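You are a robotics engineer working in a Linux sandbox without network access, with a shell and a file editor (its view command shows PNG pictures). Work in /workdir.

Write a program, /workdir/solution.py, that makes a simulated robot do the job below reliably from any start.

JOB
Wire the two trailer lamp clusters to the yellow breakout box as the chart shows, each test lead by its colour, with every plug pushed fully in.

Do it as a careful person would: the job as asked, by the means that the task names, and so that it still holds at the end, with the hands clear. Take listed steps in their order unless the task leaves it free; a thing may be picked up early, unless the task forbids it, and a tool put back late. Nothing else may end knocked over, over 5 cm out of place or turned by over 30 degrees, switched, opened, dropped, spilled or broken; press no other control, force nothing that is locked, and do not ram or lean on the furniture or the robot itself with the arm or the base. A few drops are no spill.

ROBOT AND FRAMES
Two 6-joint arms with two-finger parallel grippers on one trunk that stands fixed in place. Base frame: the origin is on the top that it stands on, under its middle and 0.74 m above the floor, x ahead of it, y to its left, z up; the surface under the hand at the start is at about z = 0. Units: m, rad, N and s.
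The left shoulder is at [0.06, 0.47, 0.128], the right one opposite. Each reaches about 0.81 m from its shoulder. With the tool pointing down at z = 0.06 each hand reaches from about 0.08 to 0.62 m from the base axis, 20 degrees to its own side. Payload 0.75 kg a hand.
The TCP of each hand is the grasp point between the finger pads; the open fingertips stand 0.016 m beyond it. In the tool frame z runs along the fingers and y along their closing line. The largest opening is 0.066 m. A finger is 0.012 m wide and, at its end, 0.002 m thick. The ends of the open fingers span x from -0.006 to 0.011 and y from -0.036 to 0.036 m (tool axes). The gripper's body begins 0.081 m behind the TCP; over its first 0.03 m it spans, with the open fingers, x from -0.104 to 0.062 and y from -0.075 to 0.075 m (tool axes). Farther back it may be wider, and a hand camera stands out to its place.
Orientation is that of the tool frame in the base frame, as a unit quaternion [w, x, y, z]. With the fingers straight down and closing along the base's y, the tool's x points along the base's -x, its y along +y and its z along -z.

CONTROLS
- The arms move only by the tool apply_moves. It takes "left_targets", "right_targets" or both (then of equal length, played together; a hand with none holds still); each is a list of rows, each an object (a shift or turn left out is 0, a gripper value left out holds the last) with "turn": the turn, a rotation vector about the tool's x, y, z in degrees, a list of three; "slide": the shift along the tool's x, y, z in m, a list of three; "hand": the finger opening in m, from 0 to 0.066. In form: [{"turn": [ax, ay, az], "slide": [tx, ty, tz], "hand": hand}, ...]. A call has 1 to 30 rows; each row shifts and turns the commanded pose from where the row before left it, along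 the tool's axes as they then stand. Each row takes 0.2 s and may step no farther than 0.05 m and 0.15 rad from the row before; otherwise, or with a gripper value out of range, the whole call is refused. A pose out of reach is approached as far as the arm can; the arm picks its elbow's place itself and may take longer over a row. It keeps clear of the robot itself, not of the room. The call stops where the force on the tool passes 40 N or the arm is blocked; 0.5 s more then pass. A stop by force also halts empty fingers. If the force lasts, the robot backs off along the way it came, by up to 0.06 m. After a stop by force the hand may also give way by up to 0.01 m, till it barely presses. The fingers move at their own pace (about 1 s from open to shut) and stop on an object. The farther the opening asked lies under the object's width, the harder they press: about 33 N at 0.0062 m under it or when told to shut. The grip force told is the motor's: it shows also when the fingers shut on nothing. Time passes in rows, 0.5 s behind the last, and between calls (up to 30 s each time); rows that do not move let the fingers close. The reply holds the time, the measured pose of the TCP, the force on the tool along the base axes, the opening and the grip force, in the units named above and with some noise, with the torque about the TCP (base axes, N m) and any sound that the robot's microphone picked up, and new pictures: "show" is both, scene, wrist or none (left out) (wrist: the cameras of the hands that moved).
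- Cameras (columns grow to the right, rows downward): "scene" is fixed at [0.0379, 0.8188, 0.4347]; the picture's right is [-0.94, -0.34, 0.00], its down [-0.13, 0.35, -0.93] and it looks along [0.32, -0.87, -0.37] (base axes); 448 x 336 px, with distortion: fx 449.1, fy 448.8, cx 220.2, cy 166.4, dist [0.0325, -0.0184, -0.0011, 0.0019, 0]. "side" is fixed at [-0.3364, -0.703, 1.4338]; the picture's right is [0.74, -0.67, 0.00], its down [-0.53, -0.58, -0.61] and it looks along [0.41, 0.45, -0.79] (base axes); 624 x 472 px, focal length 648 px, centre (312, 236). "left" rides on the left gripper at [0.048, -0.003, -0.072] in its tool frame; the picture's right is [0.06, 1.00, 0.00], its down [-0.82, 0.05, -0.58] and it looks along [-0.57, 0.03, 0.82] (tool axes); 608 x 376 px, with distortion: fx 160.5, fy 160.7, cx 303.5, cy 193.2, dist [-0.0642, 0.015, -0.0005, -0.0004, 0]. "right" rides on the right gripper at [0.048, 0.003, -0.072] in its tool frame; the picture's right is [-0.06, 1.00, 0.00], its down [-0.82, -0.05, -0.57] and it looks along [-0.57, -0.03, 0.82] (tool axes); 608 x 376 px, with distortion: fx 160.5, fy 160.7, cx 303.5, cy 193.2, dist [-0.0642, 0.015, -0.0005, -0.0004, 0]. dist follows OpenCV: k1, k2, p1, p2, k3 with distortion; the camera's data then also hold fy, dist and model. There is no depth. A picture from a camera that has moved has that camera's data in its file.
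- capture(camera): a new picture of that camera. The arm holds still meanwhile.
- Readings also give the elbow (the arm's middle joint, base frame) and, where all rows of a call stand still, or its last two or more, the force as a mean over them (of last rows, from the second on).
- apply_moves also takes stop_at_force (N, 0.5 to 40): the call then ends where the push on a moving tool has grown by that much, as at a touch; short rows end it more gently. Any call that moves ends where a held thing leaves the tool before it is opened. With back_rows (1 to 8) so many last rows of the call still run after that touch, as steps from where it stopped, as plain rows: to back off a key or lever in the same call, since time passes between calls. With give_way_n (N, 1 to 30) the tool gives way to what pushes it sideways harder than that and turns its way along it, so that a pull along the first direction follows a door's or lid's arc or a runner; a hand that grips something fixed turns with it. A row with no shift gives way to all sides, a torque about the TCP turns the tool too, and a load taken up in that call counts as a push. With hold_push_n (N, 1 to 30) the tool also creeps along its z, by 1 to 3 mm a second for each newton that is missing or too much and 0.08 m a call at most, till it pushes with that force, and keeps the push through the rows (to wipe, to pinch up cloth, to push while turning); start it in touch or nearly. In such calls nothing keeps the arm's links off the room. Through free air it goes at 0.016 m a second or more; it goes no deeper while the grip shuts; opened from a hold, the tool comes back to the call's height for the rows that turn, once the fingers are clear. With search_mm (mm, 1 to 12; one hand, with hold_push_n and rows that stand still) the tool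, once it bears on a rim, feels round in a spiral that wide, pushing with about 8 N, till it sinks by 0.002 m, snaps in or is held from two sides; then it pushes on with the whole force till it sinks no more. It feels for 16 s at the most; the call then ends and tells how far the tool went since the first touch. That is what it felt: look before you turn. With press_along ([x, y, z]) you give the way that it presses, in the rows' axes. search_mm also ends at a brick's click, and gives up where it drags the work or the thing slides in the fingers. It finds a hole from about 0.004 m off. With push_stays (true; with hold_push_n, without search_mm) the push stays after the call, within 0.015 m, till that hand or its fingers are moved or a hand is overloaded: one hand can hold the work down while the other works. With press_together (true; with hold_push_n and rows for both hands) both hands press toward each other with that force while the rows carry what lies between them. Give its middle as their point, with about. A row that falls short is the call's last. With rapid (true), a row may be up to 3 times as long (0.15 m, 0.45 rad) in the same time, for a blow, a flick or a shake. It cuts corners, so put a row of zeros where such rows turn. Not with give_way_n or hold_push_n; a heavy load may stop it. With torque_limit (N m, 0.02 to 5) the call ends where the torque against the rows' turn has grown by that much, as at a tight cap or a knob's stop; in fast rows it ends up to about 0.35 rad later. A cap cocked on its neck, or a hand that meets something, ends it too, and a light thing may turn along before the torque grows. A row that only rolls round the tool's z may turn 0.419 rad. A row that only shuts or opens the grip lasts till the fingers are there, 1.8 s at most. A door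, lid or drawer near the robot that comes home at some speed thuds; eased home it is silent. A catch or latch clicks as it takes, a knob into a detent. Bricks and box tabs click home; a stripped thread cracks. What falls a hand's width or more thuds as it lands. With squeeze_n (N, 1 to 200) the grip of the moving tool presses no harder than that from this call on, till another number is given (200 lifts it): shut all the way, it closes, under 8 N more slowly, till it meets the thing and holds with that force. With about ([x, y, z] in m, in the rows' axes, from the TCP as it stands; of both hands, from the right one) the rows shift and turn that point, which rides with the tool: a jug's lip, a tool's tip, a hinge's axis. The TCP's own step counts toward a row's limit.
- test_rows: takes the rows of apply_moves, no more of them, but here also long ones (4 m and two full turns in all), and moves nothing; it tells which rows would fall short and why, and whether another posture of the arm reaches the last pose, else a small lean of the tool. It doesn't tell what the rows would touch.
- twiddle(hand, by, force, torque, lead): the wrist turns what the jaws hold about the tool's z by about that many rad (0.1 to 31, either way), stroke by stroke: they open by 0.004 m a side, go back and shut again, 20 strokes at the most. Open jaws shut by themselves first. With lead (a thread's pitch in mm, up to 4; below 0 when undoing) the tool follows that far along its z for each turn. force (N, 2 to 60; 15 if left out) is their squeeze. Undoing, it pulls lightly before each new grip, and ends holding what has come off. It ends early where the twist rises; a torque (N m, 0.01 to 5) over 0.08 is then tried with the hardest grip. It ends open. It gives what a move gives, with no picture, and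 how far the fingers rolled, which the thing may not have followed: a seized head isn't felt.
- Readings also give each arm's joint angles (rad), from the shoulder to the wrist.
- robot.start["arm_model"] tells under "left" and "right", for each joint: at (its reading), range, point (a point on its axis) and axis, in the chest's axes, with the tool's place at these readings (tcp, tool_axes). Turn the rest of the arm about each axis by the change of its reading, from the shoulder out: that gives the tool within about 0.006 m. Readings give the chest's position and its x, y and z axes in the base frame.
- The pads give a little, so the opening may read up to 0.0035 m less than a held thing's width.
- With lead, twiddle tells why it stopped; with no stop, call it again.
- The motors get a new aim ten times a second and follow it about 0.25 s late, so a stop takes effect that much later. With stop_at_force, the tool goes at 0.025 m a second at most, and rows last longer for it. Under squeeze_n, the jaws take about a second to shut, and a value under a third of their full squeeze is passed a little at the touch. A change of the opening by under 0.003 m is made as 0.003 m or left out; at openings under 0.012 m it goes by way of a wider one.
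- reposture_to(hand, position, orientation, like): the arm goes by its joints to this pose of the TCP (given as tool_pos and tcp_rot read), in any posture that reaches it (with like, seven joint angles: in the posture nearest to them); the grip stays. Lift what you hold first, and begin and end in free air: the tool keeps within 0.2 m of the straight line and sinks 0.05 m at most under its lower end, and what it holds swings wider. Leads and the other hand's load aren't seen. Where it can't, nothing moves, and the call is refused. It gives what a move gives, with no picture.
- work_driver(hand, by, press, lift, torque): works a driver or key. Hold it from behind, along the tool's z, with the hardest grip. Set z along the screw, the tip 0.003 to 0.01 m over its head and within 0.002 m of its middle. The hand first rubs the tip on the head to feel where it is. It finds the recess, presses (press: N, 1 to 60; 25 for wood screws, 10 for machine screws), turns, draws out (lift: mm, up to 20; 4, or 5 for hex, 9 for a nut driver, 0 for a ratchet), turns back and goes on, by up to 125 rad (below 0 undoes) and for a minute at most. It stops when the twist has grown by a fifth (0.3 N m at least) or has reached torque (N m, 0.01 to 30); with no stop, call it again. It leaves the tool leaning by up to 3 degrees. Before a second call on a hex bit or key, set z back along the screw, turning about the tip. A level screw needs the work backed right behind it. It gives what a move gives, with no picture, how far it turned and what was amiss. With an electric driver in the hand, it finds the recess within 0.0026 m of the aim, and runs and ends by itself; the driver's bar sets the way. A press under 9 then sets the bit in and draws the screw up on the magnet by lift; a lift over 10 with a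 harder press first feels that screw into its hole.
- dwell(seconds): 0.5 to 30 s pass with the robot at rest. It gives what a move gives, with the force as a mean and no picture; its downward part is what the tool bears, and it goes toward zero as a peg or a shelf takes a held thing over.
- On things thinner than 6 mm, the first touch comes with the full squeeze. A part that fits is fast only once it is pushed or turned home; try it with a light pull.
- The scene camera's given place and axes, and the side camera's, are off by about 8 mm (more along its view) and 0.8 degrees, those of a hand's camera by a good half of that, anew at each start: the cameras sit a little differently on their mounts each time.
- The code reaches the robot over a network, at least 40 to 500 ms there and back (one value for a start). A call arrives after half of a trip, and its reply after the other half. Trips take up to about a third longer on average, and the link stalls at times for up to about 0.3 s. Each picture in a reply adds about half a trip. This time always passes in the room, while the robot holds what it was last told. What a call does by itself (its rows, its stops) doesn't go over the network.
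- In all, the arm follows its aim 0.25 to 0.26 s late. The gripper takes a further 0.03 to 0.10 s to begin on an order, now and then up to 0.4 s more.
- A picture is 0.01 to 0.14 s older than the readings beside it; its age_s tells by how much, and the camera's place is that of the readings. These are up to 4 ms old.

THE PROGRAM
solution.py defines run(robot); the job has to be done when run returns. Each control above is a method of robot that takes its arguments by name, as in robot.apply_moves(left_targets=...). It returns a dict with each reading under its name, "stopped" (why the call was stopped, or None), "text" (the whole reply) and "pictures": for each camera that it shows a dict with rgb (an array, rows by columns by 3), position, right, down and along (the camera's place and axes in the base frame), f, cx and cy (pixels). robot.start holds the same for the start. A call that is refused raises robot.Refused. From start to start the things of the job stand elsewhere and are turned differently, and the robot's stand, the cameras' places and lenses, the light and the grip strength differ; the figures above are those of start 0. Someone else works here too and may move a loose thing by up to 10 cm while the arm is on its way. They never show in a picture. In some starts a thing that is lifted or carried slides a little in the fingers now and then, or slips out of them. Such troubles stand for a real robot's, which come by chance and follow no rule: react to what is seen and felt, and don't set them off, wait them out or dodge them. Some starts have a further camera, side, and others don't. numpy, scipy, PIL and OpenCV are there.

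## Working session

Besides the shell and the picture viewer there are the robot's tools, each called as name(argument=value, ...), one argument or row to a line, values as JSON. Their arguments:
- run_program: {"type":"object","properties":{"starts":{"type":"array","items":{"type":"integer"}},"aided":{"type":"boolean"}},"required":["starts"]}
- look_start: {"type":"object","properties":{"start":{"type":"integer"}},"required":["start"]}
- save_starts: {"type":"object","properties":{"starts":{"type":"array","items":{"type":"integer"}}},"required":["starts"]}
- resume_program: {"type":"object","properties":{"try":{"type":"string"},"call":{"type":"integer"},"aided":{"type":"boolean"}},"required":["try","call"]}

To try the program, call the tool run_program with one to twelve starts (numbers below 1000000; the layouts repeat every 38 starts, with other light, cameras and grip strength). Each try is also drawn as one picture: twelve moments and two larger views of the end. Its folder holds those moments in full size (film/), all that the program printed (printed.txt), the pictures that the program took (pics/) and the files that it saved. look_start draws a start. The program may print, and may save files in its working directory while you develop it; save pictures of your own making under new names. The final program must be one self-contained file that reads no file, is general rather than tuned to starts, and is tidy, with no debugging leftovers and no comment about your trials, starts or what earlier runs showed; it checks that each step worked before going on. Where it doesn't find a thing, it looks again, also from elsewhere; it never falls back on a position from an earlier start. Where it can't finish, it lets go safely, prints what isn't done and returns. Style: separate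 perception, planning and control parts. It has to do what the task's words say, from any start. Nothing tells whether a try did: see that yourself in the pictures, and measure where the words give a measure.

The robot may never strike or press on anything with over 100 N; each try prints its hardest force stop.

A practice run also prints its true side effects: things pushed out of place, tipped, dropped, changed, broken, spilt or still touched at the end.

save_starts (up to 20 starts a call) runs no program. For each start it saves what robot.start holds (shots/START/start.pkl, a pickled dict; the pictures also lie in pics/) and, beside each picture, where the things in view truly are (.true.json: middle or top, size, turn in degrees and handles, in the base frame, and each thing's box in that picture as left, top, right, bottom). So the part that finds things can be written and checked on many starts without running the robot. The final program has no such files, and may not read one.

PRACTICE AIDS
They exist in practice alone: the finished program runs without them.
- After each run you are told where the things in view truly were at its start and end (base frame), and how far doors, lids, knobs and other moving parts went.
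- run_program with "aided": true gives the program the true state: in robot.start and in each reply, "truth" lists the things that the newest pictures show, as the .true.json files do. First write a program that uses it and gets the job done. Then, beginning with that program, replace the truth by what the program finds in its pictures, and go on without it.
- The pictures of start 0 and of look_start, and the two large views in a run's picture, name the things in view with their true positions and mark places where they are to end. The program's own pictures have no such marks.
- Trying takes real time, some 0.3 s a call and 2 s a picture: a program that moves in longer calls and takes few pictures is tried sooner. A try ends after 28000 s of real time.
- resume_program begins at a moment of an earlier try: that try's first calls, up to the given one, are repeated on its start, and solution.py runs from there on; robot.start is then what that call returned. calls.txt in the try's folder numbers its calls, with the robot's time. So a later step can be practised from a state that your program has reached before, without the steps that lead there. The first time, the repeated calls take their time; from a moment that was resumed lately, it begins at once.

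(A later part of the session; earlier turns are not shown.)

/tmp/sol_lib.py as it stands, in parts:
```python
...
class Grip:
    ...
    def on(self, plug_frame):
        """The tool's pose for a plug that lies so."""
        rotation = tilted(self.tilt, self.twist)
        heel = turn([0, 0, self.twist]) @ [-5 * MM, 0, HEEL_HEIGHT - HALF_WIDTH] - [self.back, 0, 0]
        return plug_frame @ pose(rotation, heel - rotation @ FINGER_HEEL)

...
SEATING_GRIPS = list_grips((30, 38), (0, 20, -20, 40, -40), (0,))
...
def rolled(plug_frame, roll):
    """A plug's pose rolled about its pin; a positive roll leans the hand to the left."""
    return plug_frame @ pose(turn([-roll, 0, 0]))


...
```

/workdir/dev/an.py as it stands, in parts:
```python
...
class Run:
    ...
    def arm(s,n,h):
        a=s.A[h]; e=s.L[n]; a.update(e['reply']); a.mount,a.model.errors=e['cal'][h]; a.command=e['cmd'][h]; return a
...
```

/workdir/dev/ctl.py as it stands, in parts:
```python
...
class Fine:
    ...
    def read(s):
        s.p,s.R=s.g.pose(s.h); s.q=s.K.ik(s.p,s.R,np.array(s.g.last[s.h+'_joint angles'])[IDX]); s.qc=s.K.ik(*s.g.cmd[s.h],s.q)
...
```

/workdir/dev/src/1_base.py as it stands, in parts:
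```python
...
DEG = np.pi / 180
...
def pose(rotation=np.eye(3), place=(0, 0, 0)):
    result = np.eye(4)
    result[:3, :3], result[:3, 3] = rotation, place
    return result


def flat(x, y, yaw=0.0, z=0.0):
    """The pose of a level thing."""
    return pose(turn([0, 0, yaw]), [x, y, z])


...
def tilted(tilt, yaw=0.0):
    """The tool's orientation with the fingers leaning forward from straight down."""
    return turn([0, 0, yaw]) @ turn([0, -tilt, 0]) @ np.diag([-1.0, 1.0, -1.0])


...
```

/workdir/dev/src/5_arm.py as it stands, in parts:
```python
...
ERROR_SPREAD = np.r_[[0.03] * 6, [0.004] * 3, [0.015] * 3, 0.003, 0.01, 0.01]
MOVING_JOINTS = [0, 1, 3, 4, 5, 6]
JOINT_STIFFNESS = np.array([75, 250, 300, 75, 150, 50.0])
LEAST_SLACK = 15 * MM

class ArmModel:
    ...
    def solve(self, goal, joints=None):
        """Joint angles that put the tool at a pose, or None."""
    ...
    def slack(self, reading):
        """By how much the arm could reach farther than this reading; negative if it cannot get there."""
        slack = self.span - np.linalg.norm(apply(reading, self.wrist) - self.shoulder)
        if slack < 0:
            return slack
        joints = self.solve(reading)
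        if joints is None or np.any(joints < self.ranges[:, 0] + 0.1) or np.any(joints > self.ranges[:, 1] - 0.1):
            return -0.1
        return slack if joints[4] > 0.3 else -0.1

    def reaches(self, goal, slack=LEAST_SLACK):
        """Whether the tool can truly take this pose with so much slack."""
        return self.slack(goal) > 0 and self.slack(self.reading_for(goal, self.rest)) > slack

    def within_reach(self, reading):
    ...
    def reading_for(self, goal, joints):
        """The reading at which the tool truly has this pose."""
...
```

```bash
                  orientation=orientation.tolist(), like=list(self.robot.start[arm.name + "_joint angles"]))
        arm.adrift = False

    def drive(self, commands, opening=None, look=False):
        """Takes each arm's command through its poses; opening is given to all of them at the start."""
        rows = {arm: arm.rows_through(way) or [{}] for arm, way in commands.items()}
        length = max(len(each) for each in rows.values())
        if look and length > 1:
            length += 1
        for each in rows.values():
            each.extend({} for _ in range(length - len(each)))
            if opening is not None:
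                each[0]["hand"] = float(opening)
        for first in range(0, length, 30):
            targets = {arm.name + "_targets": each[first:first + 30] for arm, each in rows.items()}
            self.call(self.robot.apply_moves, rows, show="wrist" if look and first + 30 >= length else "none", **targets)

    def move(self, goals, **options):
        """Takes each arm's tool through true poses, to within the joints' friction."""
        self.drive({arm: arm.way_through(poses) for arm, poses in goals.items()}, **options)

    def carry(self, arm, goals, look=False):
        """Moves like that in short stages, and ends where a cord holds the arm back."""
        way, stage = arm.way_through(goals), []
        for command in way:
            stage.append(command)
            if command is way[-1] or np.linalg.norm((command - arm.command)[:3, 3]) > 0.025:
                self.drive({arm: stage}, look=look and command is way[-1])
                stage = []
                if arm.held_back:
                    raise Mishap("a cord is caught")

    def steer(self, arm, point, places, rotation=None):
        """Takes a point of the tool through places, making up at each for what it missed the one before by.

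        The joints' friction stays the same only while they keep moving one way, so the tool must already
        have come along this line. The first step also makes up for what it misses a rotation by."""
        for place in places:
            tool = arm.tool
            goal = tool[:3, :3] if rotation is None else rotation
            gap, rotation = difference(pose(goal, place - goal @ point), tool), None
            self.drive({arm: [moved(arm.command, gap[:3], gap[3:])]})

    def set_opening(self, arm, opening):
        self.drive({arm: []}, opening=opening)


class Push:
    """Presses a point of the tool along a direction with a chosen force, by leading the soft joints that far."""

    def __init__(self, rig, arm, point, direction):
        self.rig, self.arm, self.point, self.direction = rig, arm, point, direction
        self.rotation, self.start = arm.tool[:3, :3], apply(arm.tool, point)
        self.lead = np.linalg.solve(arm.model.forward(arm.joints)[1], difference(arm.command, arm.reading))

    @property
    def advance(self):
        return (apply(self.arm.tool, self.point) - self.start) @ self.direction

    def press(self, force, roll=0.0):
        """Presses from where the point has got to, with the tool rolled about the line of the push."""
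        arm, model = self.arm, self.arm.model
        rotation = turn(-roll * self.direction) @ self.rotation
        lever = rotation @ self.point
        goal = pose(rotation, self.start + self.advance * self.direction - lever)
        joints = model.solve(model.reading_for(goal, arm.joints), arm.joints)
        if joints is None:
            raise Mishap("the socket is out of reach")
        self.rig.drive({arm: [model.forward(joints + self.lead + model.give(joints, force * self.direction, lever))[0]]})


E
cat > src/8_job.py <<'E'
# ======================================================================================
# The work: looking
# ======================================================================================

CLEAR_HEIGHT = 0.095

# Views of the bench: distance before the box, lean of the fingers (degrees), distance of each hand from the middle, height.
BENCH_VIEWS = ((0.125, 30, 0.125, 0.2), (0.17, 8, 0.17, 0.2), (0.24, 0, 0.22, 0.2), (0.14, 15, 0.27, 0.19),
               (0.13, 15, 0.11, 0.16), (0.29, -5, 0.13, 0.2))


def note(*words):
    pass


def raised(arm):
    """The tool's pose drawn back along its fingers till it clears the plugs and cords."""
    tool = arm.tool
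    return backed(tool, max(0.0, CLEAR_HEIGHT - tool[2, 3]) / max(0.5, -tool[2, 2]))


def parked(arm):
    return pose(tilted(5 * DEG), [0.24, 0.02 + 0.41 * arm.side, 0.26])


def facing(unit, left, back=0.085, roll=0.0):
    """The tool's pose for a close look at a unit's face, at a distance to the left of its middle."""
    return unit.frame @ pose(turn([-roll, 0, 0]) @ tilted(45 * DEG), [-back, left, 0.115])


class Lookout:
    """Takes the hands' cameras where they have to look, and keeps the scene up to date."""

    def __init__(self, rig, scene):
        self.rig, self.scene, self.arms = rig, scene, rig.arms

    def look_from(self, goals):
        self.rig.move({arm: [raised(arm), goal] for arm, goal in zip(self.arms, goals)}, opening=WIDE_OPEN, look=True)
        return [arm.view for arm in self.arms]

    def calibrate_cameras(self):
        """Finds where the cameras sit on the hands, from how they see the fingers."""
        for arm in self.arms:
            self.rig.anchor(arm, pose(tilted(0), [0.24, 0.24 * arm.side, 0.22]))
        fits = {arm: [] for arm in self.arms}
        for x, y in ((0.22, 0.225), (0.2, 0.17), (0.25, 0.2)):
            shots = {arm: [] for arm in self.arms}
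            for opening in (WIDE_OPEN, NARROW_OPEN):
                self.rig.move({arm: [pose(tilted(-25 * DEG), [x, 0.025 + y * arm.side, 0.12])] for arm in self.arms}, opening=opening)
                self.rig.drive({arm: [] for arm in self.arms}, look=True)
                for arm in self.arms:
                    shots[arm].append((arm.opening, arm.view.rgb))
            for arm in self.arms:
                fits[arm].append(fit_mount(arm.lens, arm.mount, shots[arm]))
                note("mount", arm.name, fits[arm][-1][1])
            best = {arm: max(fits[arm], key=lambda fit: fit[1]) for arm in self.arms}
            if all(agreement > 0.8 for _, agreement in best.values()):
                break
        for arm in self.arms:
            arm.mount = best[arm][0]

    def first_sightings(self, x, y):
        """Looks for the units anywhere ahead. Returns the views and what they show, or None if a unit is missing."""
        units, sightings = self.scene.units, []
        views = self.look_from([pose(tilted(45 * DEG), [x, y + 0.13 * arm.side, 0.15]) for arm in self.arms])
        for view in views:
            for unit in (units["box"], units[view.arm.name]):
                _, in_camera = search_face(view, unit, rolls=(-6, -3, 0, 3, 6), rise=40)
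                seen = sight_marks(view, unit, in_camera, 8, least=0.6)
                note("search", view.arm.name, unit.name, len(seen), (view.camera @ in_camera)[:3, 3])
                if len(seen) >= 4:
                    unit.frame = flat(*(view.camera @ in_camera)[:2, 3])
                    sightings += seen
        if {s.unit.name for s in sightings} != set(units) or len({id(s.view) for s in sightings}) < 2:
            return None
        return views, sightings

    def close_views(self):
        """Close views of all sockets."""
        left, box, right = (self.scene.units[name] for name in ("left", "box", "right"))
        return self.look_from([facing(left, 0), facing(box, -0.08)]) + self.look_from([facing(box, 0.05), facing(right, 0)])

    def survey(self):
        """Finds the units, and from them the errors of the arms' readings."""
        for x, y in ((0.29, 0.035), (0.26, 0.09), (0.26, -0.02), (0.31, 0.05)):
            first = self.first_sightings(x, y)
            if first is None:
                continue
            calibrate(first[1])
            views = first[0] + self.close_views()
            for reach in (12, 4):
                sightings = [s for view, unit in product(views, self.scene.units.values())
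                             for s in sight_marks(view, unit, inverse(view.camera) @ unit.frame, reach)]
                calibrate(sightings or first[1])
            misfits = np.array([np.linalg.norm(s.view.project(apply(s.unit.frame, s.point)) - s.pixel) for s in sightings])
            note("calibrated", len(sightings), np.sum(misfits < 0.8), [(*u.frame[:2, 3], heading(u.frame) / DEG) for u in self.scene.units.values()])
            if np.sum(misfits < 0.8) > max(50, 0.85 * len(misfits)):
                return
            for arm in self.arms:
                arm.model.errors = 0 * arm.model.errors
        raise Mishap("the box and the lamp clusters were not found")

    def follow_units(self, views):
        """Checks that the units still stand where they did, and looks for those that don't."""
        scene = self.scene
        for unit in scene.units.values():
            counts = [track_unit(view, unit, unit.frame, 10, [0.004, 0.004, 0.002, 0.03], scene.seated)[1] for view in views]
            if sum(counts) >= 2:
                continue
            middle = scene.units["box"].frame[:3, 3]
            for back in (0.2, 0.16):
                goals = [pose(tilted(45 * DEG), [middle[0] - back, middle[1] + 0.13 * arm.side, 0.16]) for arm in self.arms]
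                found = (find_moved_unit(view, unit, scene.seated) for view in self.look_from(goals))
                frame = next((frame for frame in found if frame is not None), None)
                note("refind", unit.name, counts, None if frame is None else (frame - unit.frame)[:2, 3] / MM)
                if frame is not None:
                    unit.frame = flat(*frame[:2, 3], heading(frame))
                    break

    def find_plugs(self):
        """Looks at the bench from more and more places, till all loose plugs are seen well."""
        scene = self.scene
        scene.benches, found = [], []
        for index, (back, tilt, spread, height) in enumerate(BENCH_VIEWS):
            x, y = scene.units["box"].frame[:2, 3]
            views = self.look_from([pose(tilted(tilt * DEG), [x - back, y + spread * arm.side, height]) for arm in self.arms])
            if index == 0:
                self.follow_units(views)
            for view in views:
                bench = BenchView(view, scene.obstacles(3 * MM))
                scene.benches.append(bench)
                found += [plug for colour in CHART if scene.open_sockets(colour) for plug in bench.plugs(colour)]
            scene.take_in(found)
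            if index > 0 and sum(plug.score > 0.62 for plug in scene.plugs) + len(scene.seated) == len(COLOUR_OF):
                break
        note("plugs", index + 1, [(p.colour[:3], *np.round(p.place * 100), round(heading(p.frame) / DEG), p.score) for p in scene.plugs])

    def check_sockets(self):
        """Reopens each socket whose ring is in plain view, for no plug is in it."""
        for view, unit in product(self.close_views(), self.scene.units.values()):
            for sighting in sight_marks(view, unit, inverse(view.camera) @ unit.frame, 4, least=0.85):
                if sighting.mark[0] == "ring":
                    note("EMPTY", unit.name, sighting.mark)
                    self.scene.seated.discard((unit.name, sighting.mark[1]))


# ======================================================================================
# The work: handling a plug
# ======================================================================================

# Where the pin is aimed, left of and above the socket's middle, at each try.
AIMS = np.array([(0, 0), (0, 0), (0, 2), (0, -2), (2, 0), (-2, 0)]) * MM

# The force of each stroke of the wriggling. Turning the pin breaks its friction, so this stays below what slides a unit.
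STROKE_FORCES = np.r_[6, 6, np.linspace(8, 14, 13), [14] * 9]


class Handling:
    """Carries out one step."""

    def __init__(self, rig, planner, step):
        self.rig, self.planner, self.scene, self.step = rig, planner, planner.scene, step
        self.arm, self.grip, self.plug = step.arm, step.grip, step.plug
        self.holding = False

    def perform(self):
        try:
            self.hover()
            self.pick()
            if self.step.socket:
                self.seat()
            else:
                self.lay(self.step.spot, run_up=0.08, move=self.rig.carry)
        finally:
            self.finish()

    def finish(self):
        """Leaves the hand empty and clear, laying a plug that it still holds back where it came from."""
        try:
            if self.holding and self.arm.opening > self.grip.widths[0]:
                spot = self.plug.frame @ flat(-0.03, 0, self.grip.twist - self.grip.shut.twist)
                self.lay(spot, run_up=0.02, move=lambda arm, goals: self.rig.move({arm: goals}))
        finally:
            if self.arm.opening < NARROW_OPEN - 4 * MM:
                self.rig.set_opening(self.arm, NARROW_OPEN)
            self.rig.carry(self.arm, [raised(self.arm)])

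    def hover(self):
        """Goes to just over the plug and finds it anew from there."""
        arm = self.arm
        goals = {other: [parked(other)] for other in self.rig.arms if other is not arm}
        for _ in range(4):
            above = backed(self.grip.on(self.plug.frame), HOVER)
            self.rig.move({**goals, arm: [backed(above, 0.03), above]}, look=True)
            seen = BenchView(arm.view, self.scene.obstacles(3 * MM)).find_again(self.plug)
            note("hover", seen and (seen.score, (seen.place - self.plug.place) / MM, wrap(heading(seen.frame) - heading(self.plug.frame)) / DEG))
            if seen is None or not self.planner.can_grip(arm, seen.frame, self.grip, 0.8 * LEAST_SLACK):
                break
            gap, self.plug, goals = difference(seen.frame, self.plug.frame), seen, {}
            if np.linalg.norm(gap[:3]) < 12 * MM and abs(gap[5]) < 12 * DEG:
                return
        raise Mishap(f"the {self.plug.colour} plug was not where it could be gripped")

    def pick(self):
        """Comes down with the fingers together, so that no other cord gets between them, and opens them just over the plug."""
        arm, rig = self.arm, self.rig
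        height = (2 + 2 * (len(self.scene.failed_grips(self.plug)) % 2)) * MM
        tool = moved(self.grip.on(self.plug.frame), [0, 0, height])
        heel, upward = apply(tool, FINGER_HEEL), tool[:3, 2] / tool[2, 2]
        rig.move({arm: [backed(tool, HOVER - 5 * MM)]}, opening=2 * MM)
        rig.move({arm: [backed(tool, 0.04)]})
        rig.steer(arm, FINGER_HEEL, [heel + rise * MM * upward for rise in (21, 13)])
        rig.set_opening(arm, self.grip.opening)
        rig.steer(arm, FINGER_HEEL, [heel + rise * MM * upward for rise in (6, 0)])
        short = apply(arm.tool, FINGER_HEEL) - heel
        note("down", short / MM)
        rig.drive({arm: [moved(arm.command, [0, 0, max(short[2], 0) + MM])]})
        rig.set_opening(arm, 0.0)
        note("grip", arm.opening / MM)
        if not self.grip.widths[0] < arm.opening < self.grip.widths[1]:
            raise Mishap(f"the grip on the {self.plug.colour} plug is not clean")
        self.holding = True

    def arc_to(self, goal):
        """Poses that lift the plug and take it to a goal, high enough that its cord sweeps no other lead along."""
        start = raised(self.arm)
        gap = difference(goal, start)
        top = moved(start, gap[:3] / 2, gap[3:] / 2)
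        top[2, 3] = np.clip(0.07 + 0.45 * np.linalg.norm(gap[:2]), top[2, 3], 0.17)
        return [start, top, goal]

    def lay(self, spot, run_up, move):
        """Lays the plug down going forward, so that its cord trails straight behind it."""
        arm = self.arm
        tool = moved(self.grip.shut.on(spot), [0, 0, 3 * MM])
        slope = np.array([0, 0, 0.06]) - run_up * spot[:3, 0]
        move(arm, self.arc_to(moved(tool, slope)) + [moved(tool, 0.35 * slope)])
        self.rig.steer(arm, np.zeros(3), [tool[:3, 3] + share * slope for share in (0.15, 0)])
        self.rig.set_opening(arm, NARROW_OPEN)
        self.holding = False

    def check_hold(self, unit, left):
        """Looks at the plug against the bench before its socket. Returns its pose in the tool's frame."""
        arm, held = self.arm, inverse(self.grip.shut.on(np.eye(4)))
        for aside in (0, 0.03):
            self.rig.carry(arm, self.arc_to(unit.frame @ pose(tilted(5 * DEG), [-0.14, left + aside * arm.side, 0.1])), look=True)
            shift = measure_hold(arm.view, self.plug.colour, held)
            note("hold", arm.opening / MM, None if shift is None else shift / MM)
            if shift is not None and arm.opening > self.grip.widths[0] and -7 * MM < shift[0] < 8 * MM and abs(shift[1]) < 5 * MM:
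                return held @ pose(place=[shift[0], 0, shift[1]])
        raise Mishap(f"the {self.plug.colour} plug is not held well")

    def sight_unit(self, unit, left):
        """The pose of the socket's unit as this arm sees it from close by."""
        arm = self.arm
        for aside, back in ((0, 0.085), (0.025, 0.1)):
            self.rig.carry(arm, [facing(unit, left + aside * arm.side, back, self.step.rolls[0])], look=True)
            frame, agreed = track_unit(arm.view, unit, unit.frame, 10, [0.01, 0.01, 0.002, 0.05], self.scene.seated)
            note("locate", agreed, (frame - unit.frame)[:3, 3] / MM, (heading(frame) - heading(unit.frame)) / DEG)
            if agreed >= 3:
                unit.frame = flat(*frame[:2, 3], heading(frame))
                return frame
        raise Mishap(f"the {unit.name} unit was not where it had been")

    def aim(self, unit, frame, held, offset):
        """Steers the pin's tip to the socket's mouth. Returns where that is."""
        arm, rig, tip = self.arm, self.rig, apply(held, PIN_TIP)
        socket, way = unit.sockets[self.step.socket[1]], frame[:3, :3] @ [1, 0, -0.15]
        touching = rolled(frame @ pose(place=socket - PIN_TIP), self.step.rolls[0]) @ inverse(held)
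        rig.carry(arm, [moved(touching, -0.05 * way), moved(touching, -0.023 * way)], look=True)
        found, agreed = track_unit(arm.view, unit, frame, 5, [0.001, 0.002, 0.002, 0.002], self.scene.seated)
        note("near", agreed, (found - frame)[:3, 3] / MM)
        mouth = apply(found, socket + [0, *offset])
        rig.steer(arm, tip, [mouth - back * MM * way for back in (15, 10, 6.5)], touching[:3, :3])
        for back in (4, 3.5, 3, 2.5):
            rig.steer(arm, tip, [mouth - back * MM * way])
            error = apply(arm.tool, tip) - mouth
            error -= error @ frame[:3, 0] * way
            if np.linalg.norm(error) < 0.7 * MM:
                break
        note("aim", back, error / MM, difference(arm.tool, touching)[3:] / DEG)
        rig.steer(arm, tip, [mouth + MM * way])
        return mouth

    def push_home(self, tip, direction, mouth):
        """Wriggles the pin in till the plug snaps home. If it doesn't, draws it out again and returns False."""
        push = Push(self.rig, self.arm, tip, direction)
        depth = (push.start - mouth) @ direction
        strokes = [(3, 0), (6, 0)] + [(force, (index + 1) % 2) for index, force in enumerate(STROKE_FORCES)]
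        stroke = self.step.rolls[1] - self.step.rolls[0]
        self.rig.heard = ""
        trace = [f"{depth / MM:.1f}"]  # note
        for index, (force, side) in enumerate(strokes):
            push.press(force, side * stroke)
            trace.append(f"{force:.0f}:{(depth + push.advance) / MM:.1f}")  # note
            if "snap" in self.rig.heard:
                note("push", " ".join(trace), "SNAP")
                push.press(-2, side * stroke)
                return True
            if depth + push.advance > PIN + 5 * MM or index >= 3 and (depth + push.advance < 2.5 * MM or push.advance < MM):
                break
        note("push", " ".join(trace), "MISS")
        for index, force in enumerate(STROKE_FORCES):
            if depth + push.advance < 2.5 * MM:
                break
            push.press(-force - 2, (index + 1) % 2 * stroke)
        return "snap" in self.rig.heard

    def seat(self):
        arm, socket = self.arm, self.step.socket
        unit = self.scene.units[socket[0]]
        left = unit.sockets[socket[1]][1]
        for offset in AIMS:
            held = self.check_hold(unit, left)
            frame = self.sight_unit(unit, left)
            mouth = self.aim(unit, frame, held, offset)
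            if self.push_home(apply(held, PIN_TIP), frame[:3, 0], mouth):
                self.holding = False
                self.scene.seated.add(socket)
                return
            self.rig.carry(arm, [moved(arm.tool, [0, 0, 5 * MM] - 0.035 * frame[:3, 0])])
        raise Mishap(f"the {self.plug.colour} plug did not go into its socket")


# ======================================================================================
# The work: the whole job
# ======================================================================================

MOST_STEPS = 40


class Job:
    def __init__(self, robot):
        self.rig, self.scene = Rig(robot), Scene()
        self.arms = self.rig.arms
        self.planner, self.lookout = Planner(self.scene, self.arms), Lookout(self.rig, self.scene)
        self.current = None

    @property
    def done(self):
        return len(self.scene.seated) == len(COLOUR_OF)

    def recover(self):
        """Ties the command of each arm that was stopped to a known pose again."""
        for arm in self.arms:
            if arm.adrift:
                self.rig.move({arm: [raised(arm)]})
                self.rig.anchor(arm, moved(arm.tool, [0, 0, 0.04]))

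    def next_plug(self):
        """Moves one plug. Returns False if there is none that can be moved."""
        self.lookout.find_plugs()
        step = self.planner.next_step(self.current)
        if step is None:
            return False
        self.current = step.plug.colour
        note("STEP", self.current, step.arm.name, step.socket, step.plug.place, heading(step.plug.frame) / DEG, (step.grip.tilt / DEG, step.grip.twist / DEG, step.grip.back), step.rolls / DEG if step.socket else step.spot[:2, 3], step.cost, self.scene.clutter(step.plug))
        try:
            Handling(self.rig, self.planner, step).perform()
        except Mishap:
            self.scene.failures.append(step)
            raise
        return True

    def wire(self):
        idle = 0
        for _ in range(MOST_STEPS):
            try:
                self.recover()
                if self.done:
                    self.lookout.check_sockets()
                if self.done or idle == 2:
                    return
                idle = 0 if self.next_plug() else idle + 1
            except Mishap as mishap:
                note("MISHAP", mishap)
                print(f"Trying anew: {mishap}.")

    def work(self):
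        try:
            self.lookout.calibrate_cameras()
            self.lookout.survey()
            self.wire()
            self.rig.move({arm: [raised(arm), parked(arm)] for arm in self.arms}, opening=WIDE_OPEN)
        except Mishap as mishap:
            print(f"Stopped: {mishap}.")
        for socket, colour in COLOUR_OF.items():
            if socket not in self.scene.seated:
                print(f"Not done: no {colour} plug is seated in {socket[1]} of the {socket[0]} unit.")


def run(robot):
    Job(robot).work()


E
cat > build.sh <<'E'
#!/bin/bash
cd /workdir/dev; cat src/*.py > /workdir/solution.py
if [ "$1" = final ]; then python strip.py; else cat hooks.py $1 >> /workdir/solution.py; fi
python -c "import ast;ast.parse(open('/workdir/solution.py').read())"; python -m pyflakes /workdir/solution.py 2>/dev/null; wc -l /workdir/solution.py
E
cat > strip.py <<'E'
import re
s=open('/workdir/solution.py').read()
s=s.replace('def note(*words):\n    pass\n\n\n','')
s=''.join(l for l in s.splitlines(True) if not re.match(r'\s*note\(',l) and not l.rstrip().endswith('# note'))
open('/workdir/solution.py','w').write(s.rstrip()+'\n')
E
./build.sh
cat > s9.py <<'E'
import lib,time; from common import *
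S=lib.build('12345678'); from sol import *
import an
for name,ns in (('015_start2',(10,)),('015_start9',(10,)),('015_start20',(10,))):
  R=an.Run(name)
  for n in ns:
    t=time.time(); sc=R.scene(n); found=[]
    for h in('left','right'):
        b=an.BenchView(R.view(n,h),sc.obstacles(3*MM)); sc.benches.append(b); found+=[p for c in CHART for p in b.plugs(c)]
    sc.take_in(found); t1=time.time(); P=an.Planner(sc,list(R.A.values()))
    for c in CHART: print(c,'%.1f'%P.burden(c),[(np.round(s.plug.place*100).tolist(),s.arm.name[0],s.socket,round(s.cost,1),round(s.grip.tilt/DEG),round(s.grip.twist/DEG),None if s.rolls is None else np.round(s.rolls/DEG).tolist()) for s in P.steps_for(c)])
    print(t1-t,time.time()-t1)
E
python s9.py
```

```text
1672 /workdir/solution.py
yellow 3.8 [([33.0, 8.0], 'l', ('box', 'L'), np.float64(0.1), 30, 0, [0.0, -24.0]), ([33.0, 8.0], 'l', ('left', 'TURN'), np.float64(1.6), 30, 0, [0.0, -24.0]), ([33.0, 12.0], 'l', ('box', 'L'), np.float64(1.5), 30, 0, [0.0, -24.0]), ([33.0, 12.0], 'l', ('left', 'TURN'), np.float64(0.0), 30, 0, [0.0, -24.0])]
blue 5.3 [([37.0, -11.0], 'r', ('box', '54G'), np.float64(0.2), 30, 0, [-10.0, -32.0]), ([37.0, -11.0], 'l', ('left', 'FOG'), np.float64(2.6), 30, -20, [0.0, -24.0]), ([37.0, -6.0], 'l', ('box', '54G'), np.float64(1.5), 30, 0, [0.0, -24.0]), ([37.0, -6.0], 'l', ('left', 'FOG'), np.float64(1.8), 30, 0, [0.0, -24.0])]
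black 2.3 [([38.0, 30.0], 'l', ('box', '58L'), np.float64(0.0), 30, 0, [0.0, -24.0]), ([38.0, 30.0], 'l', ('left', 'TAIL'), np.float64(1.5), 30, 0, [0.0, -24.0]), ([35.0, 34.0], 'l', ('box', '58L'), np.float64(1.5), 30, 0, [0.0, -24.0]), ([35.0, 34.0], 'l', ('left', 'TAIL'), np.float64(0.0), 30, 0, [0.0, -24.0])]
brown 4.0 [([32.0, 19.0], 'r', ('right', 'TAIL'), np.float64(3.8), 38, 40, [-0.0, 24.0]), ([32.0, 19.0], 'l', ('box', '58R'), np.float64(1.6), 30, 0, [0.0, 24.0]), ([30.0, 22.0], 'l', ('box', '58R'), np.float64(0.4), 30, 0, [0.0, 24.0])]
red 4.0 [([33.0, -20.0], 'r', ('right', 'STOP'), np.float64(1.0), 30, 0, [-0.0, 24.0]), ([33.0, -20.0], 'r', ('box', '54'), np.float64(2.5), 30, 0, [-0.0, -24.0]), ([33.0, -15.0], 'r', ('right', 'STOP'), np.float64(2.7), 30, 0, [-0.0, 24.0]), ([33.0, -15.0], 'r', ('box', '54'), np.float64(1.2), 30, 0, [-0.0, -24.0])]
green 2.9 [([36.0, -3.0], 'r', ('right', 'TURN'), np.float64(0.0), 30, 0, [-0.0, 24.0]), ([36.0, -3.0], 'l', ('box', 'R'), np.float64(1.5), 30, 0, [0.0, 24.0]), ([36.0, 2.0], 'r', ('right', 'TURN'), np.float64(1.5), 30, 0, [-0.0, 24.0]), ([36.0, 2.0], 'l', ('box', 'R'), np.float64(0.0), 30, 0, [0.0, 24.0])]
3.683939218521118 0.8874738216400146
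yellow 2.0 [([38.0, 9.0], 'l', ('box', 'L'), np.float64(0.0), 30, 0, [0.0, 24.0]), ([38.0, 9.0], 'l', ('left', 'TURN'), np.float64(1.5), 30, 0, [0.0, -24.0]), ([40.0, 13.0], 'l', ('box', 'L'), np.float64(1.5), 30, 0, [0.0, 24.0]), ([40.0, 13.0], 'l', ('left', 'TURN'), np.float64(0.0), 30, 0, [0.0, -24.0])]
blue 5.8 [([38.0, -15.0], 'r', ('box', '54G'), np.float64(0.2), 30, 0, [-10.0, -32.0]), ([38.0, -15.0], 'l', ('left', 'FOG'), np.float64(3.2), 38, -40, [0.0, -24.0]), ([38.0, -10.0], 'r', ('box', '54G'), np.float64(1.7), 30, 0, [-10.0, -32.0]), ([38.0, -10.0], 'l', ('left', 'FOG'), np.float64(2.6), 30, -20, [0.0, -24.0])]
black 2.7 [([32.0, 27.0], 'l', ('box', '58L'), np.float64(6.0), 30, 0, [0.0, -24.0]), ([32.0, 27.0], 'l', ('left', 'TAIL'), np.float64(1.5), 30, 0, [0.0, -24.0]), ([33.0, 32.0], 'l', ('box', '58L'), np.float64(7.5), 30, 0, [0.0, -24.0]), ([33.0, 32.0], 'l', ('left', 'TAIL'), np.float64(0.0), 30, 0, [0.0, -24.0])]
brown 2.7 [([39.0, 18.0], 'l', ('box', '58R'), np.float64(1.5), 30, 0, [0.0, 24.0]), ([39.0, 22.0], 'l', ('box', '58R'), np.float64(0.0), 30, 0, [0.0, 24.0])]
red 4.0 [([28.0, -20.0], 'r', ('right', 'STOP'), np.float64(0.6), 30, 0, [-0.0, -24.0]), ([28.0, -20.0], 'r', ('box', '54'), np.float64(2.1), 30, 0, [-0.0, -24.0]), ([30.0, -16.0], 'r', ('right', 'STOP'), np.float64(3.0), 30, 0, [-0.0, -24.0]), ([30.0, -16.0], 'r', ('box', '54'), np.float64(1.8), 30, 0, [-0.0, -24.0])]
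green 2.0 [([39.0, -1.0], 'r', ('right', 'TURN'), np.float64(0.0), 30, 0, [-0.0, 24.0]), ([39.0, -1.0], 'r', ('box', 'R'), np.float64(1.5), 30, 0, [-0.0, -24.0]), ([39.0, 4.0], 'r', ('right', 'TURN'), np.float64(1.5), 30, 0, [-0.0, 24.0]), ([39.0, 4.0], 'r', ('box', 'R'), np.float64(6.0), 30, 0, [-0.0, -24.0])]
3.1861021518707275 0.8680675029754639
yellow 2.0 [([37.0, 8.0], 'l', ('box', 'L'), np.float64(0.0), 30, 0, [0.0, 24.0]), ([37.0, 8.0], 'l', ('left', 'TURN'), np.float64(1.5), 30, 0, [0.0, -24.0]), ([37.0, 13.0], 'l', ('box', 'L'), np.float64(1.5), 30, 0, [0.0, 24.0]), ([37.0, 13.0], 'l', ('left', 'TURN'), np.float64(0.0), 30, 0, [0.0, -24.0])]
blue 4.3 [([38.0, -13.0], 'r', ('box', '54G'), np.float64(0.2), 30, 0, [-10.0, -32.0]), ([36.0, -9.0], 'r', ('box', '54G'), np.float64(1.7), 30, 0, [-10.0, -32.0]), ([36.0, -9.0], 'l', ('left', 'FOG'), np.float64(2.8), 30, -40, [0.0, -24.0])]
black 4.0 [([30.0, 24.0], 'l', ('box', '58L'), np.float64(1.9), 30, 0, [0.0, -24.0]), ([30.0, 24.0], 'l', ('left', 'TAIL'), np.float64(3.4), 30, 0, [0.0, -24.0]), ([30.0, 30.0], 'l', ('box', '58L'), np.float64(1.5), 30, 0, [0.0, -24.0]), ([30.0, 30.0], 'l', ('left', 'TAIL'), np.float64(0.0), 30, 0, [0.0, -24.0])]
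brown 3.8 [([38.0, 19.0], 'l', ('box', '58R'), np.float64(1.9), 30, 0, [10.0, 32.0]), ([39.0, 24.0], 'l', ('box', '58R'), np.float64(0.2), 30, 0, [10.0, 32.0])]
red 5.1 [([33.0, -24.0], 'r', ('right', 'STOP'), np.float64(1.7), 30, -20, [-0.0, -24.0]), ([33.0, -24.0], 'r', ('box', '54'), np.float64(3.2), 30, -20, [-0.0, -24.0]), ([31.0, -19.0], 'r', ('right', 'STOP'), np.float64(2.2), 30, 0, [-0.0, -24.0]), ([31.0, -19.0], 'r', ('box', '54'), np.float64(1.2), 30, 0, [-0.0, -24.0])]
green 1.5 [([35.0, -3.0], 'r', ('right', 'TURN'), np.float64(0.0), 30, 0, [-0.0, 24.0]), ([35.0, -3.0], 'r', ('box', 'R'), np.float64(1.5), 30, 0, [-0.0, -24.0]), ([34.0, 2.0], 'r', ('right', 'TURN'), np.float64(1.5), 30, 0, [-0.0, 24.0]), ([34.0, 2.0], 'r', ('box', 'R'), np.float64(0.0), 30, 0, [-0.0, -24.0])]
3.4023537635803223 1.0325300693511963
```

```bash
cd /workdir/dev; python - <<'E'
s=open('src/5_arm.py').read()
s=s.replace('''        return slack if joints[4] > 0.3 else -0.1

    def reaches(self, goal, slack=LEAST_SLACK):
        """Whether the tool can truly take this pose with so much slack."""
        return self.slack(goal) > 0 and self.slack(self.reading_for(goal, self.rest)) > slack
''','''        return slack

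    def reaches(self, goal, slack=LEAST_SLACK):
        """Whether the tool can truly take this pose with so much slack, and with the wrist bent enough to steer it."""
        if self.slack(goal) < 0 or abs(self.solve(goal)[WRIST_BEND]) < 0.25:
            return False
        return self.slack(self.reading_for(goal, self.rest)) > slack
''').replace('''MOVING_JOINTS = [0, 1, 3, 4, 5, 6]
''','''MOVING_JOINTS = [0, 1, 3, 4, 5, 6]
WRIST_BEND = 4
''')
open('src/5_arm.py','w').write(s)
E
cat > s6.py <<'E'
from an import *
np.set_printoptions(precision=2)
R=Run('015_start2'); a=R.arm(20,'left'); m=a.model
g0=SEATING_GRIPS[0]
for y in (0.42,0.36,0.32,0.27,0.22,0.145,0.08):
    out=[]
    for roll in (-24,0,24):
        g=g0.on(rolled(flat(0.44,y,0,0.036),roll*DEG)); q=m.solve(g)
        out.append('%.2f/%.2f'%(q[3],q[4]))
    q=m.solve(pose(tilted(45*DEG),[0.37,y,0.115])); q2=m.solve(g0.on(flat(0.33,y,0,0.0065)));q3=m.solve(g0.on(flat(0.33,y,-0.5,0.0065)))
    print(y,' '.join(out),'| stage',q[3:5],'pick',q2[3:5],q3[3:5])
E
python s6.py; ./build.sh
```

```text
0.42 -1.00/0.68 -0.29/0.32 1.10/0.46 | stage [-0.78  0.29] pick [-0.81  0.2 ] [0.96 0.3 ]
0.36 -0.93/0.80 -0.51/0.39 1.09/0.33 | stage [-1.03  0.47] pick [-0.97  0.34] [0.6  0.15]
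0.32 -0.88/0.87 -0.58/0.45 1.01/0.25 | stage [-1.07  0.57] pick [-0.96  0.42] [-0.04  0.13]
0.27 -0.82/0.96 -0.62/0.53 0.73/0.18 | stage [-1.06  0.67] pick [-0.9   0.51] [-0.59  0.18]
0.22 -0.77/1.06 -0.62/0.62 0.21/0.16 | stage [-1.03  0.75] pick [-0.84  0.59] [-0.71  0.26]
0.145 -0.71/1.21 -0.59/0.75 -0.32/0.23 | stage [-0.97  0.87] pick [-0.75  0.72] [-0.69  0.38]
0.08 -0.67/1.38 -0.56/0.88 -0.44/0.34 | stage [-0.91  0.97] pick [-0.67  0.83] [-0.63  0.49]
1675 /workdir/solution.py
```

run_program(
  starts=[2,9,20],
  aided=true,
)

```text
start 2: the program ran to its end; ended at 2128 s after 1372 calls; force stops 3, the hardest at 44 N; side effects: none; picture: runs/029_start2/film.png
truly, at the start (base frame, m): yellow test lead middle [0.221, 0.095, 0.003]; yellow plug middle [0.339, 0.119, 0.007], turned -88.0 degrees; yellow plug middle [0.341, 0.07, 0.007], turned -90.0 degrees; blue test lead middle [0.262, -0.089, 0.003]; blue plug middle [0.38, -0.063, 0.007], turned -89.0 degrees; blue plug middle [0.381, -0.113, 0.007], turned -89.0 degrees; black test lead middle [0.281, 0.248, 0.003]; black plug middle [0.36, 0.34, 0.007], turned -52.0 degrees; black plug middle [0.39, 0.3, 0.007], turned -52.0 degrees; brown test lead middle [0.215, 0.144, 0.003]; brown plug middle [0.31, 0.221, 0.007], turned -61.0 degrees; brown plug middle [0.329, 0.181, 0.007], turned -65.0 degrees; red test lead middle [0.217, -0.172, 0.003]; red plug middle [0.337, -0.158, 0.007], turned -95.0 degrees; red plug middle [0.333, -0.208, 0.007], turned -95.0 degrees; green test lead middle [0.253, -0.01, 0.003]
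truly, at the end (base frame, m): yellow test lead middle [0.312, 0.234, 0.02]; yellow plug middle [0.279, 0.123, 0.015], turned -87.0 degrees; yellow plug middle [0.411, 0.172, 0.036], turned -131.0 degrees; blue test lead middle [0.27, 0.045, 0.01]; blue plug middle [0.355, -0.055, 0.007], turned -157.0 degrees; blue plug middle [0.178, 0.005, 0.009], turned -126.0 degrees; black test lead middle [0.348, 0.204, 0.028]; black plug middle [0.466, 0.271, 0.036], turned -93.0 degrees; black plug middle [0.433, 0.198, 0.036], turned -131.0 degrees; brown test lead middle [0.297, 0.137, 0.021]; brown plug middle [0.321, 0.07, 0.036], turned -131.0 degrees; brown plug middle [0.276, 0.17, 0.012], turned 98.0 degrees; red test lead middle [0.26, -0.055, 0.017]; red plug middle [0.183, 0.031, 0.011], turned 21.0 degrees; red plug middle [0.437, -0.102, 0.036], turned -94.0 degrees; green test lead middle [0.323, -0.037, 0.016]
Trying anew: stopped in row 1 (left hand): the force on the tool passed its limit at 40 N (the readings are from after the stop); the commanded pose is now the measured one.
Trying anew: the yellow plug is not held well.
Trying anew: the yellow plug is not held well.
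Trying anew: the left unit was not where it had been.
Trying anew: the yellow plug is not held well.
Trying anew: the yellow plug was not where it could be gripped.
Trying anew: the yellow plug was not where it could be gripped.
Trying anew: the yellow plug was not where it could be gripped.
Trying anew: the brown plug is not held well.
Trying anew: a cord is caught.
Trying anew: the brown plug is not held well.
Trying anew: a cord is caught.
Trying anew: stopped in row 2 (right hand): the force on the tool passed its limit at 40 N (the readings are from after the stop); the commanded pose is now the measured one.
Trying anew: the grip on the yellow plug is not clean.
Trying anew: stopped in row 13 (left hand): the force on the tool passed its limit at 44 N (the readings are from after the stop); the commanded pose is now the measured one.
Trying anew: the blue plug is not held well.
Trying anew: the blue plug was not where it could be gripped.
Trying anew: the blue plug was not where it could be gripped.
Trying anew: the blue plug is not held well.
Trying anew: the blue plug is not held well.
Trying anew: the grip on the blue plug is not clean.
Trying anew: the grip on the blue plug is not clean.
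Trying anew: the grip on the blue plug is not clean.
Trying anew: the blue plug is not held well.
Trying anew: the grip on the blue plug is not clean.
Trying anew: the blue plug is not held well.
Trying anew: the blue plug is not held well.
Trying anew: the blue plug was not where it could be gripped.
Trying anew: the yellow plug was not where it could be gripped.
Trying anew: a cord is caught.
Trying anew: the yellow plug was not where it could be gripped.
Trying anew: a cord is caught.
Not done: no yellow plug is seated in TURN of the left unit.
Not done: no blue plug is seated in 54G of the box unit.
Not done: no blue plug is seated in FOG of the left unit.
Not done: no brown plug is seated in TAIL of the right unit.
Not done: no red plug is seated in 54 of the box unit.
seated 7 steps 40 pushes 17 mishaps 32 calls 1372 t 2128.4 cpu 418

start 9: the program ran to its end; ended at 2026 s after 1349 calls; force stops 1, the hardest at 40 N; side effects: none; picture: runs/029_start9/film.png
truly, at the start (base frame, m): yellow test lead middle [0.278, 0.142, 0.003]; yellow plug middle [0.399, 0.134, 0.007], turned -102.0 degrees; yellow plug middle [0.385, 0.086, 0.007], turned -108.0 degrees; blue test lead middle [0.266, -0.138, 0.008]; blue plug middle [0.378, -0.094, 0.007], turned -85.0 degrees; blue plug middle [0.382, -0.144, 0.007], turned -85.0 degrees; black test lead middle [0.221, 0.251, 0.003]; black plug middle [0.331, 0.321, 0.007], turned -65.0 degrees; black plug middle [0.327, 0.275, 0.007], turned -59.0 degrees; brown test lead middle [0.273, 0.201, 0.004]; brown plug middle [0.393, 0.225, 0.007], turned -90.0 degrees; brown plug middle [0.391, 0.175, 0.007], turned -94.0 degrees; red test lead middle [0.186, -0.128, 0.003]; red plug middle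 [0.304, -0.157, 0.007], turned -116.0 degrees; red plug middle [0.282, -0.202, 0.007], turned -116.0 degrees; green test lead middle [0.277, 0.006, 0.003]
truly, at the end (base frame, m): yellow test lead middle [0.332, 0.193, 0.016]; yellow plug middle [0.437, 0.301, 0.036], turned -89.0 degrees; yellow plug middle [0.438, 0.103, 0.036], turned -91.0 degrees; blue test lead middle [0.344, 0.114, 0.029]; blue plug middle [0.437, 0.209, 0.035], turned 91.0 degrees; blue plug middle [0.437, 0.069, 0.036], turned -91.0 degrees; black test lead middle [0.336, 0.185, 0.029]; black plug middle [0.438, 0.137, 0.036], turned -91.0 degrees; black plug middle [0.438, 0.255, 0.036], turned 81.0 degrees; brown test lead middle [0.36, 0.081, 0.031]; brown plug middle [0.435, -0.033, 0.036], turned -91.0 degrees; brown plug middle [0.43, 0.181, 0.013], turned -39.0 degrees; red test lead middle [0.416, 0.035, 0.024]; red plug middle [0.434, 0.035, 0.037], turned -91.0 degrees; red plug middle [0.468, -0.084, 0.036], turned -119.0 degrees; green test lead middle [0.344, -0.021, 0.023]
Trying anew: the yellow plug is not held well.
Trying anew: the yellow plug is not held well.
Trying anew: a pose was out of reach.
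Trying anew: the black plug was not where it could be gripped.
Trying anew: the green plug is not held well.
Trying anew: the green plug is not held well.
Trying anew: the green plug is not held well.
Trying anew: a cord is caught.
Trying anew: the box unit was not where it had been.
Trying anew: stopped in row 1 (left hand): the force on the tool passed its limit at 40 N (the readings are from after the stop); the commanded pose is now the measured one.
Trying anew: the box unit was not where it had been.
Trying anew: the grip on the red plug is not clean.
Trying anew: the box unit was not where it had been.
Trying anew: a cord is caught.
Trying anew: the red plug is not held well.
Trying anew: the red plug is not held well.
Trying anew: the blue plug is not held well.
Trying anew: the brown plug was not where it could be gripped.
Not done: no brown plug is seated in TAIL of the right unit.
seated 11 steps 30 pushes 27 mishaps 18 calls 1349 t 2025.4 cpu 300

start 20: the program ran to its end; ended at 1109 s after 826 calls; force stops 0; side effects: none; picture: runs/029_start20/film.png
truly, at the start (base frame, m): yellow test lead middle [0.255, 0.09, 0.003]; yellow plug middle [0.368, 0.134, 0.007], turned -81.0 degrees; yellow plug middle [0.376, 0.085, 0.007], turned -81.0 degrees; blue test lead middle [0.26, -0.155, 0.003]; blue plug middle [0.357, -0.083, 0.007], turned -65.0 degrees; blue plug middle [0.379, -0.128, 0.007], turned -65.0 degrees; black test lead middle [0.185, 0.271, 0.003]; black plug middle [0.304, 0.296, 0.007], turned -90.0 degrees; black plug middle [0.303, 0.246, 0.007], turned -90.0 degrees; brown test lead middle [0.272, 0.21, 0.002]; brown plug middle [0.392, 0.238, 0.007], turned -95.0 degrees; brown plug middle [0.388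, 0.188, 0.007], turned -95.0 degrees; red test lead middle [0.212, -0.26, 0.003]; red plug middle [0.311, -0.189, 0.007], turned -66.0 degrees; red plug middle [0.331, -0.235, 0.007], turned -66.0 degrees; green test lead middle [0.228, -0.015, 0.003]
truly, at the end (base frame, m): yellow test lead middle [0.335, 0.201, 0.016]; yellow plug middle [0.443, 0.307, 0.036], turned -82.0 degrees; yellow plug middle [0.438, 0.101, 0.036], turned -91.0 degrees; blue test lead middle [0.348, 0.151, 0.023]; blue plug middle [0.455, 0.215, 0.035], turned -81.0 degrees; blue plug middle [0.437, 0.068, 0.036], turned -90.0 degrees; black test lead middle [0.33, 0.202, 0.014]; black plug middle [0.449, 0.261, 0.036], turned -82.0 degrees; black plug middle [0.437, 0.135, 0.036], turned -90.0 degrees; brown test lead middle [0.33, -0.093, 0.02]; brown plug middle [0.437, -0.035, 0.036], turned -90.0 degrees; brown plug middle [0.424, -0.173, 0.036], turned 94.0 degrees; red test lead middle [0.294, -0.106, 0.025]; red plug middle [0.338, -0.151, 0.007], turned -145.0 degrees; red plug middle [0.421, -0.127, 0.036], turned -86.0 degrees; green test lead middle [0.33, -0.096, 0.026]
Trying anew: the brown plug was not where it could be gripped.
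Trying anew: the black plug is not held well.
Trying anew: the yellow plug is not held well.
Trying anew: a cord is caught.
Trying anew: a cord is caught.
Trying anew: a cord is caught.
Trying anew: the red plug is not held well.
Trying anew: the red plug was not where it could be gripped.
Trying anew: the red plug was not where it could be gripped.
Trying anew: the red plug is not held well.
Trying anew: the red plug was not where it could be gripped.
Trying anew: the red plug was not where it could be gripped.
Trying anew: the red plug was not where it could be gripped.
Trying anew: the red plug was not where it could be gripped.
Trying anew: the grip on the red plug is not clean.
Not done: no red plug is seated in 54 of the box unit.
seated 11 steps 26 pushes 16 mishaps 15 calls 826 t 1108.7 cpu 156
```

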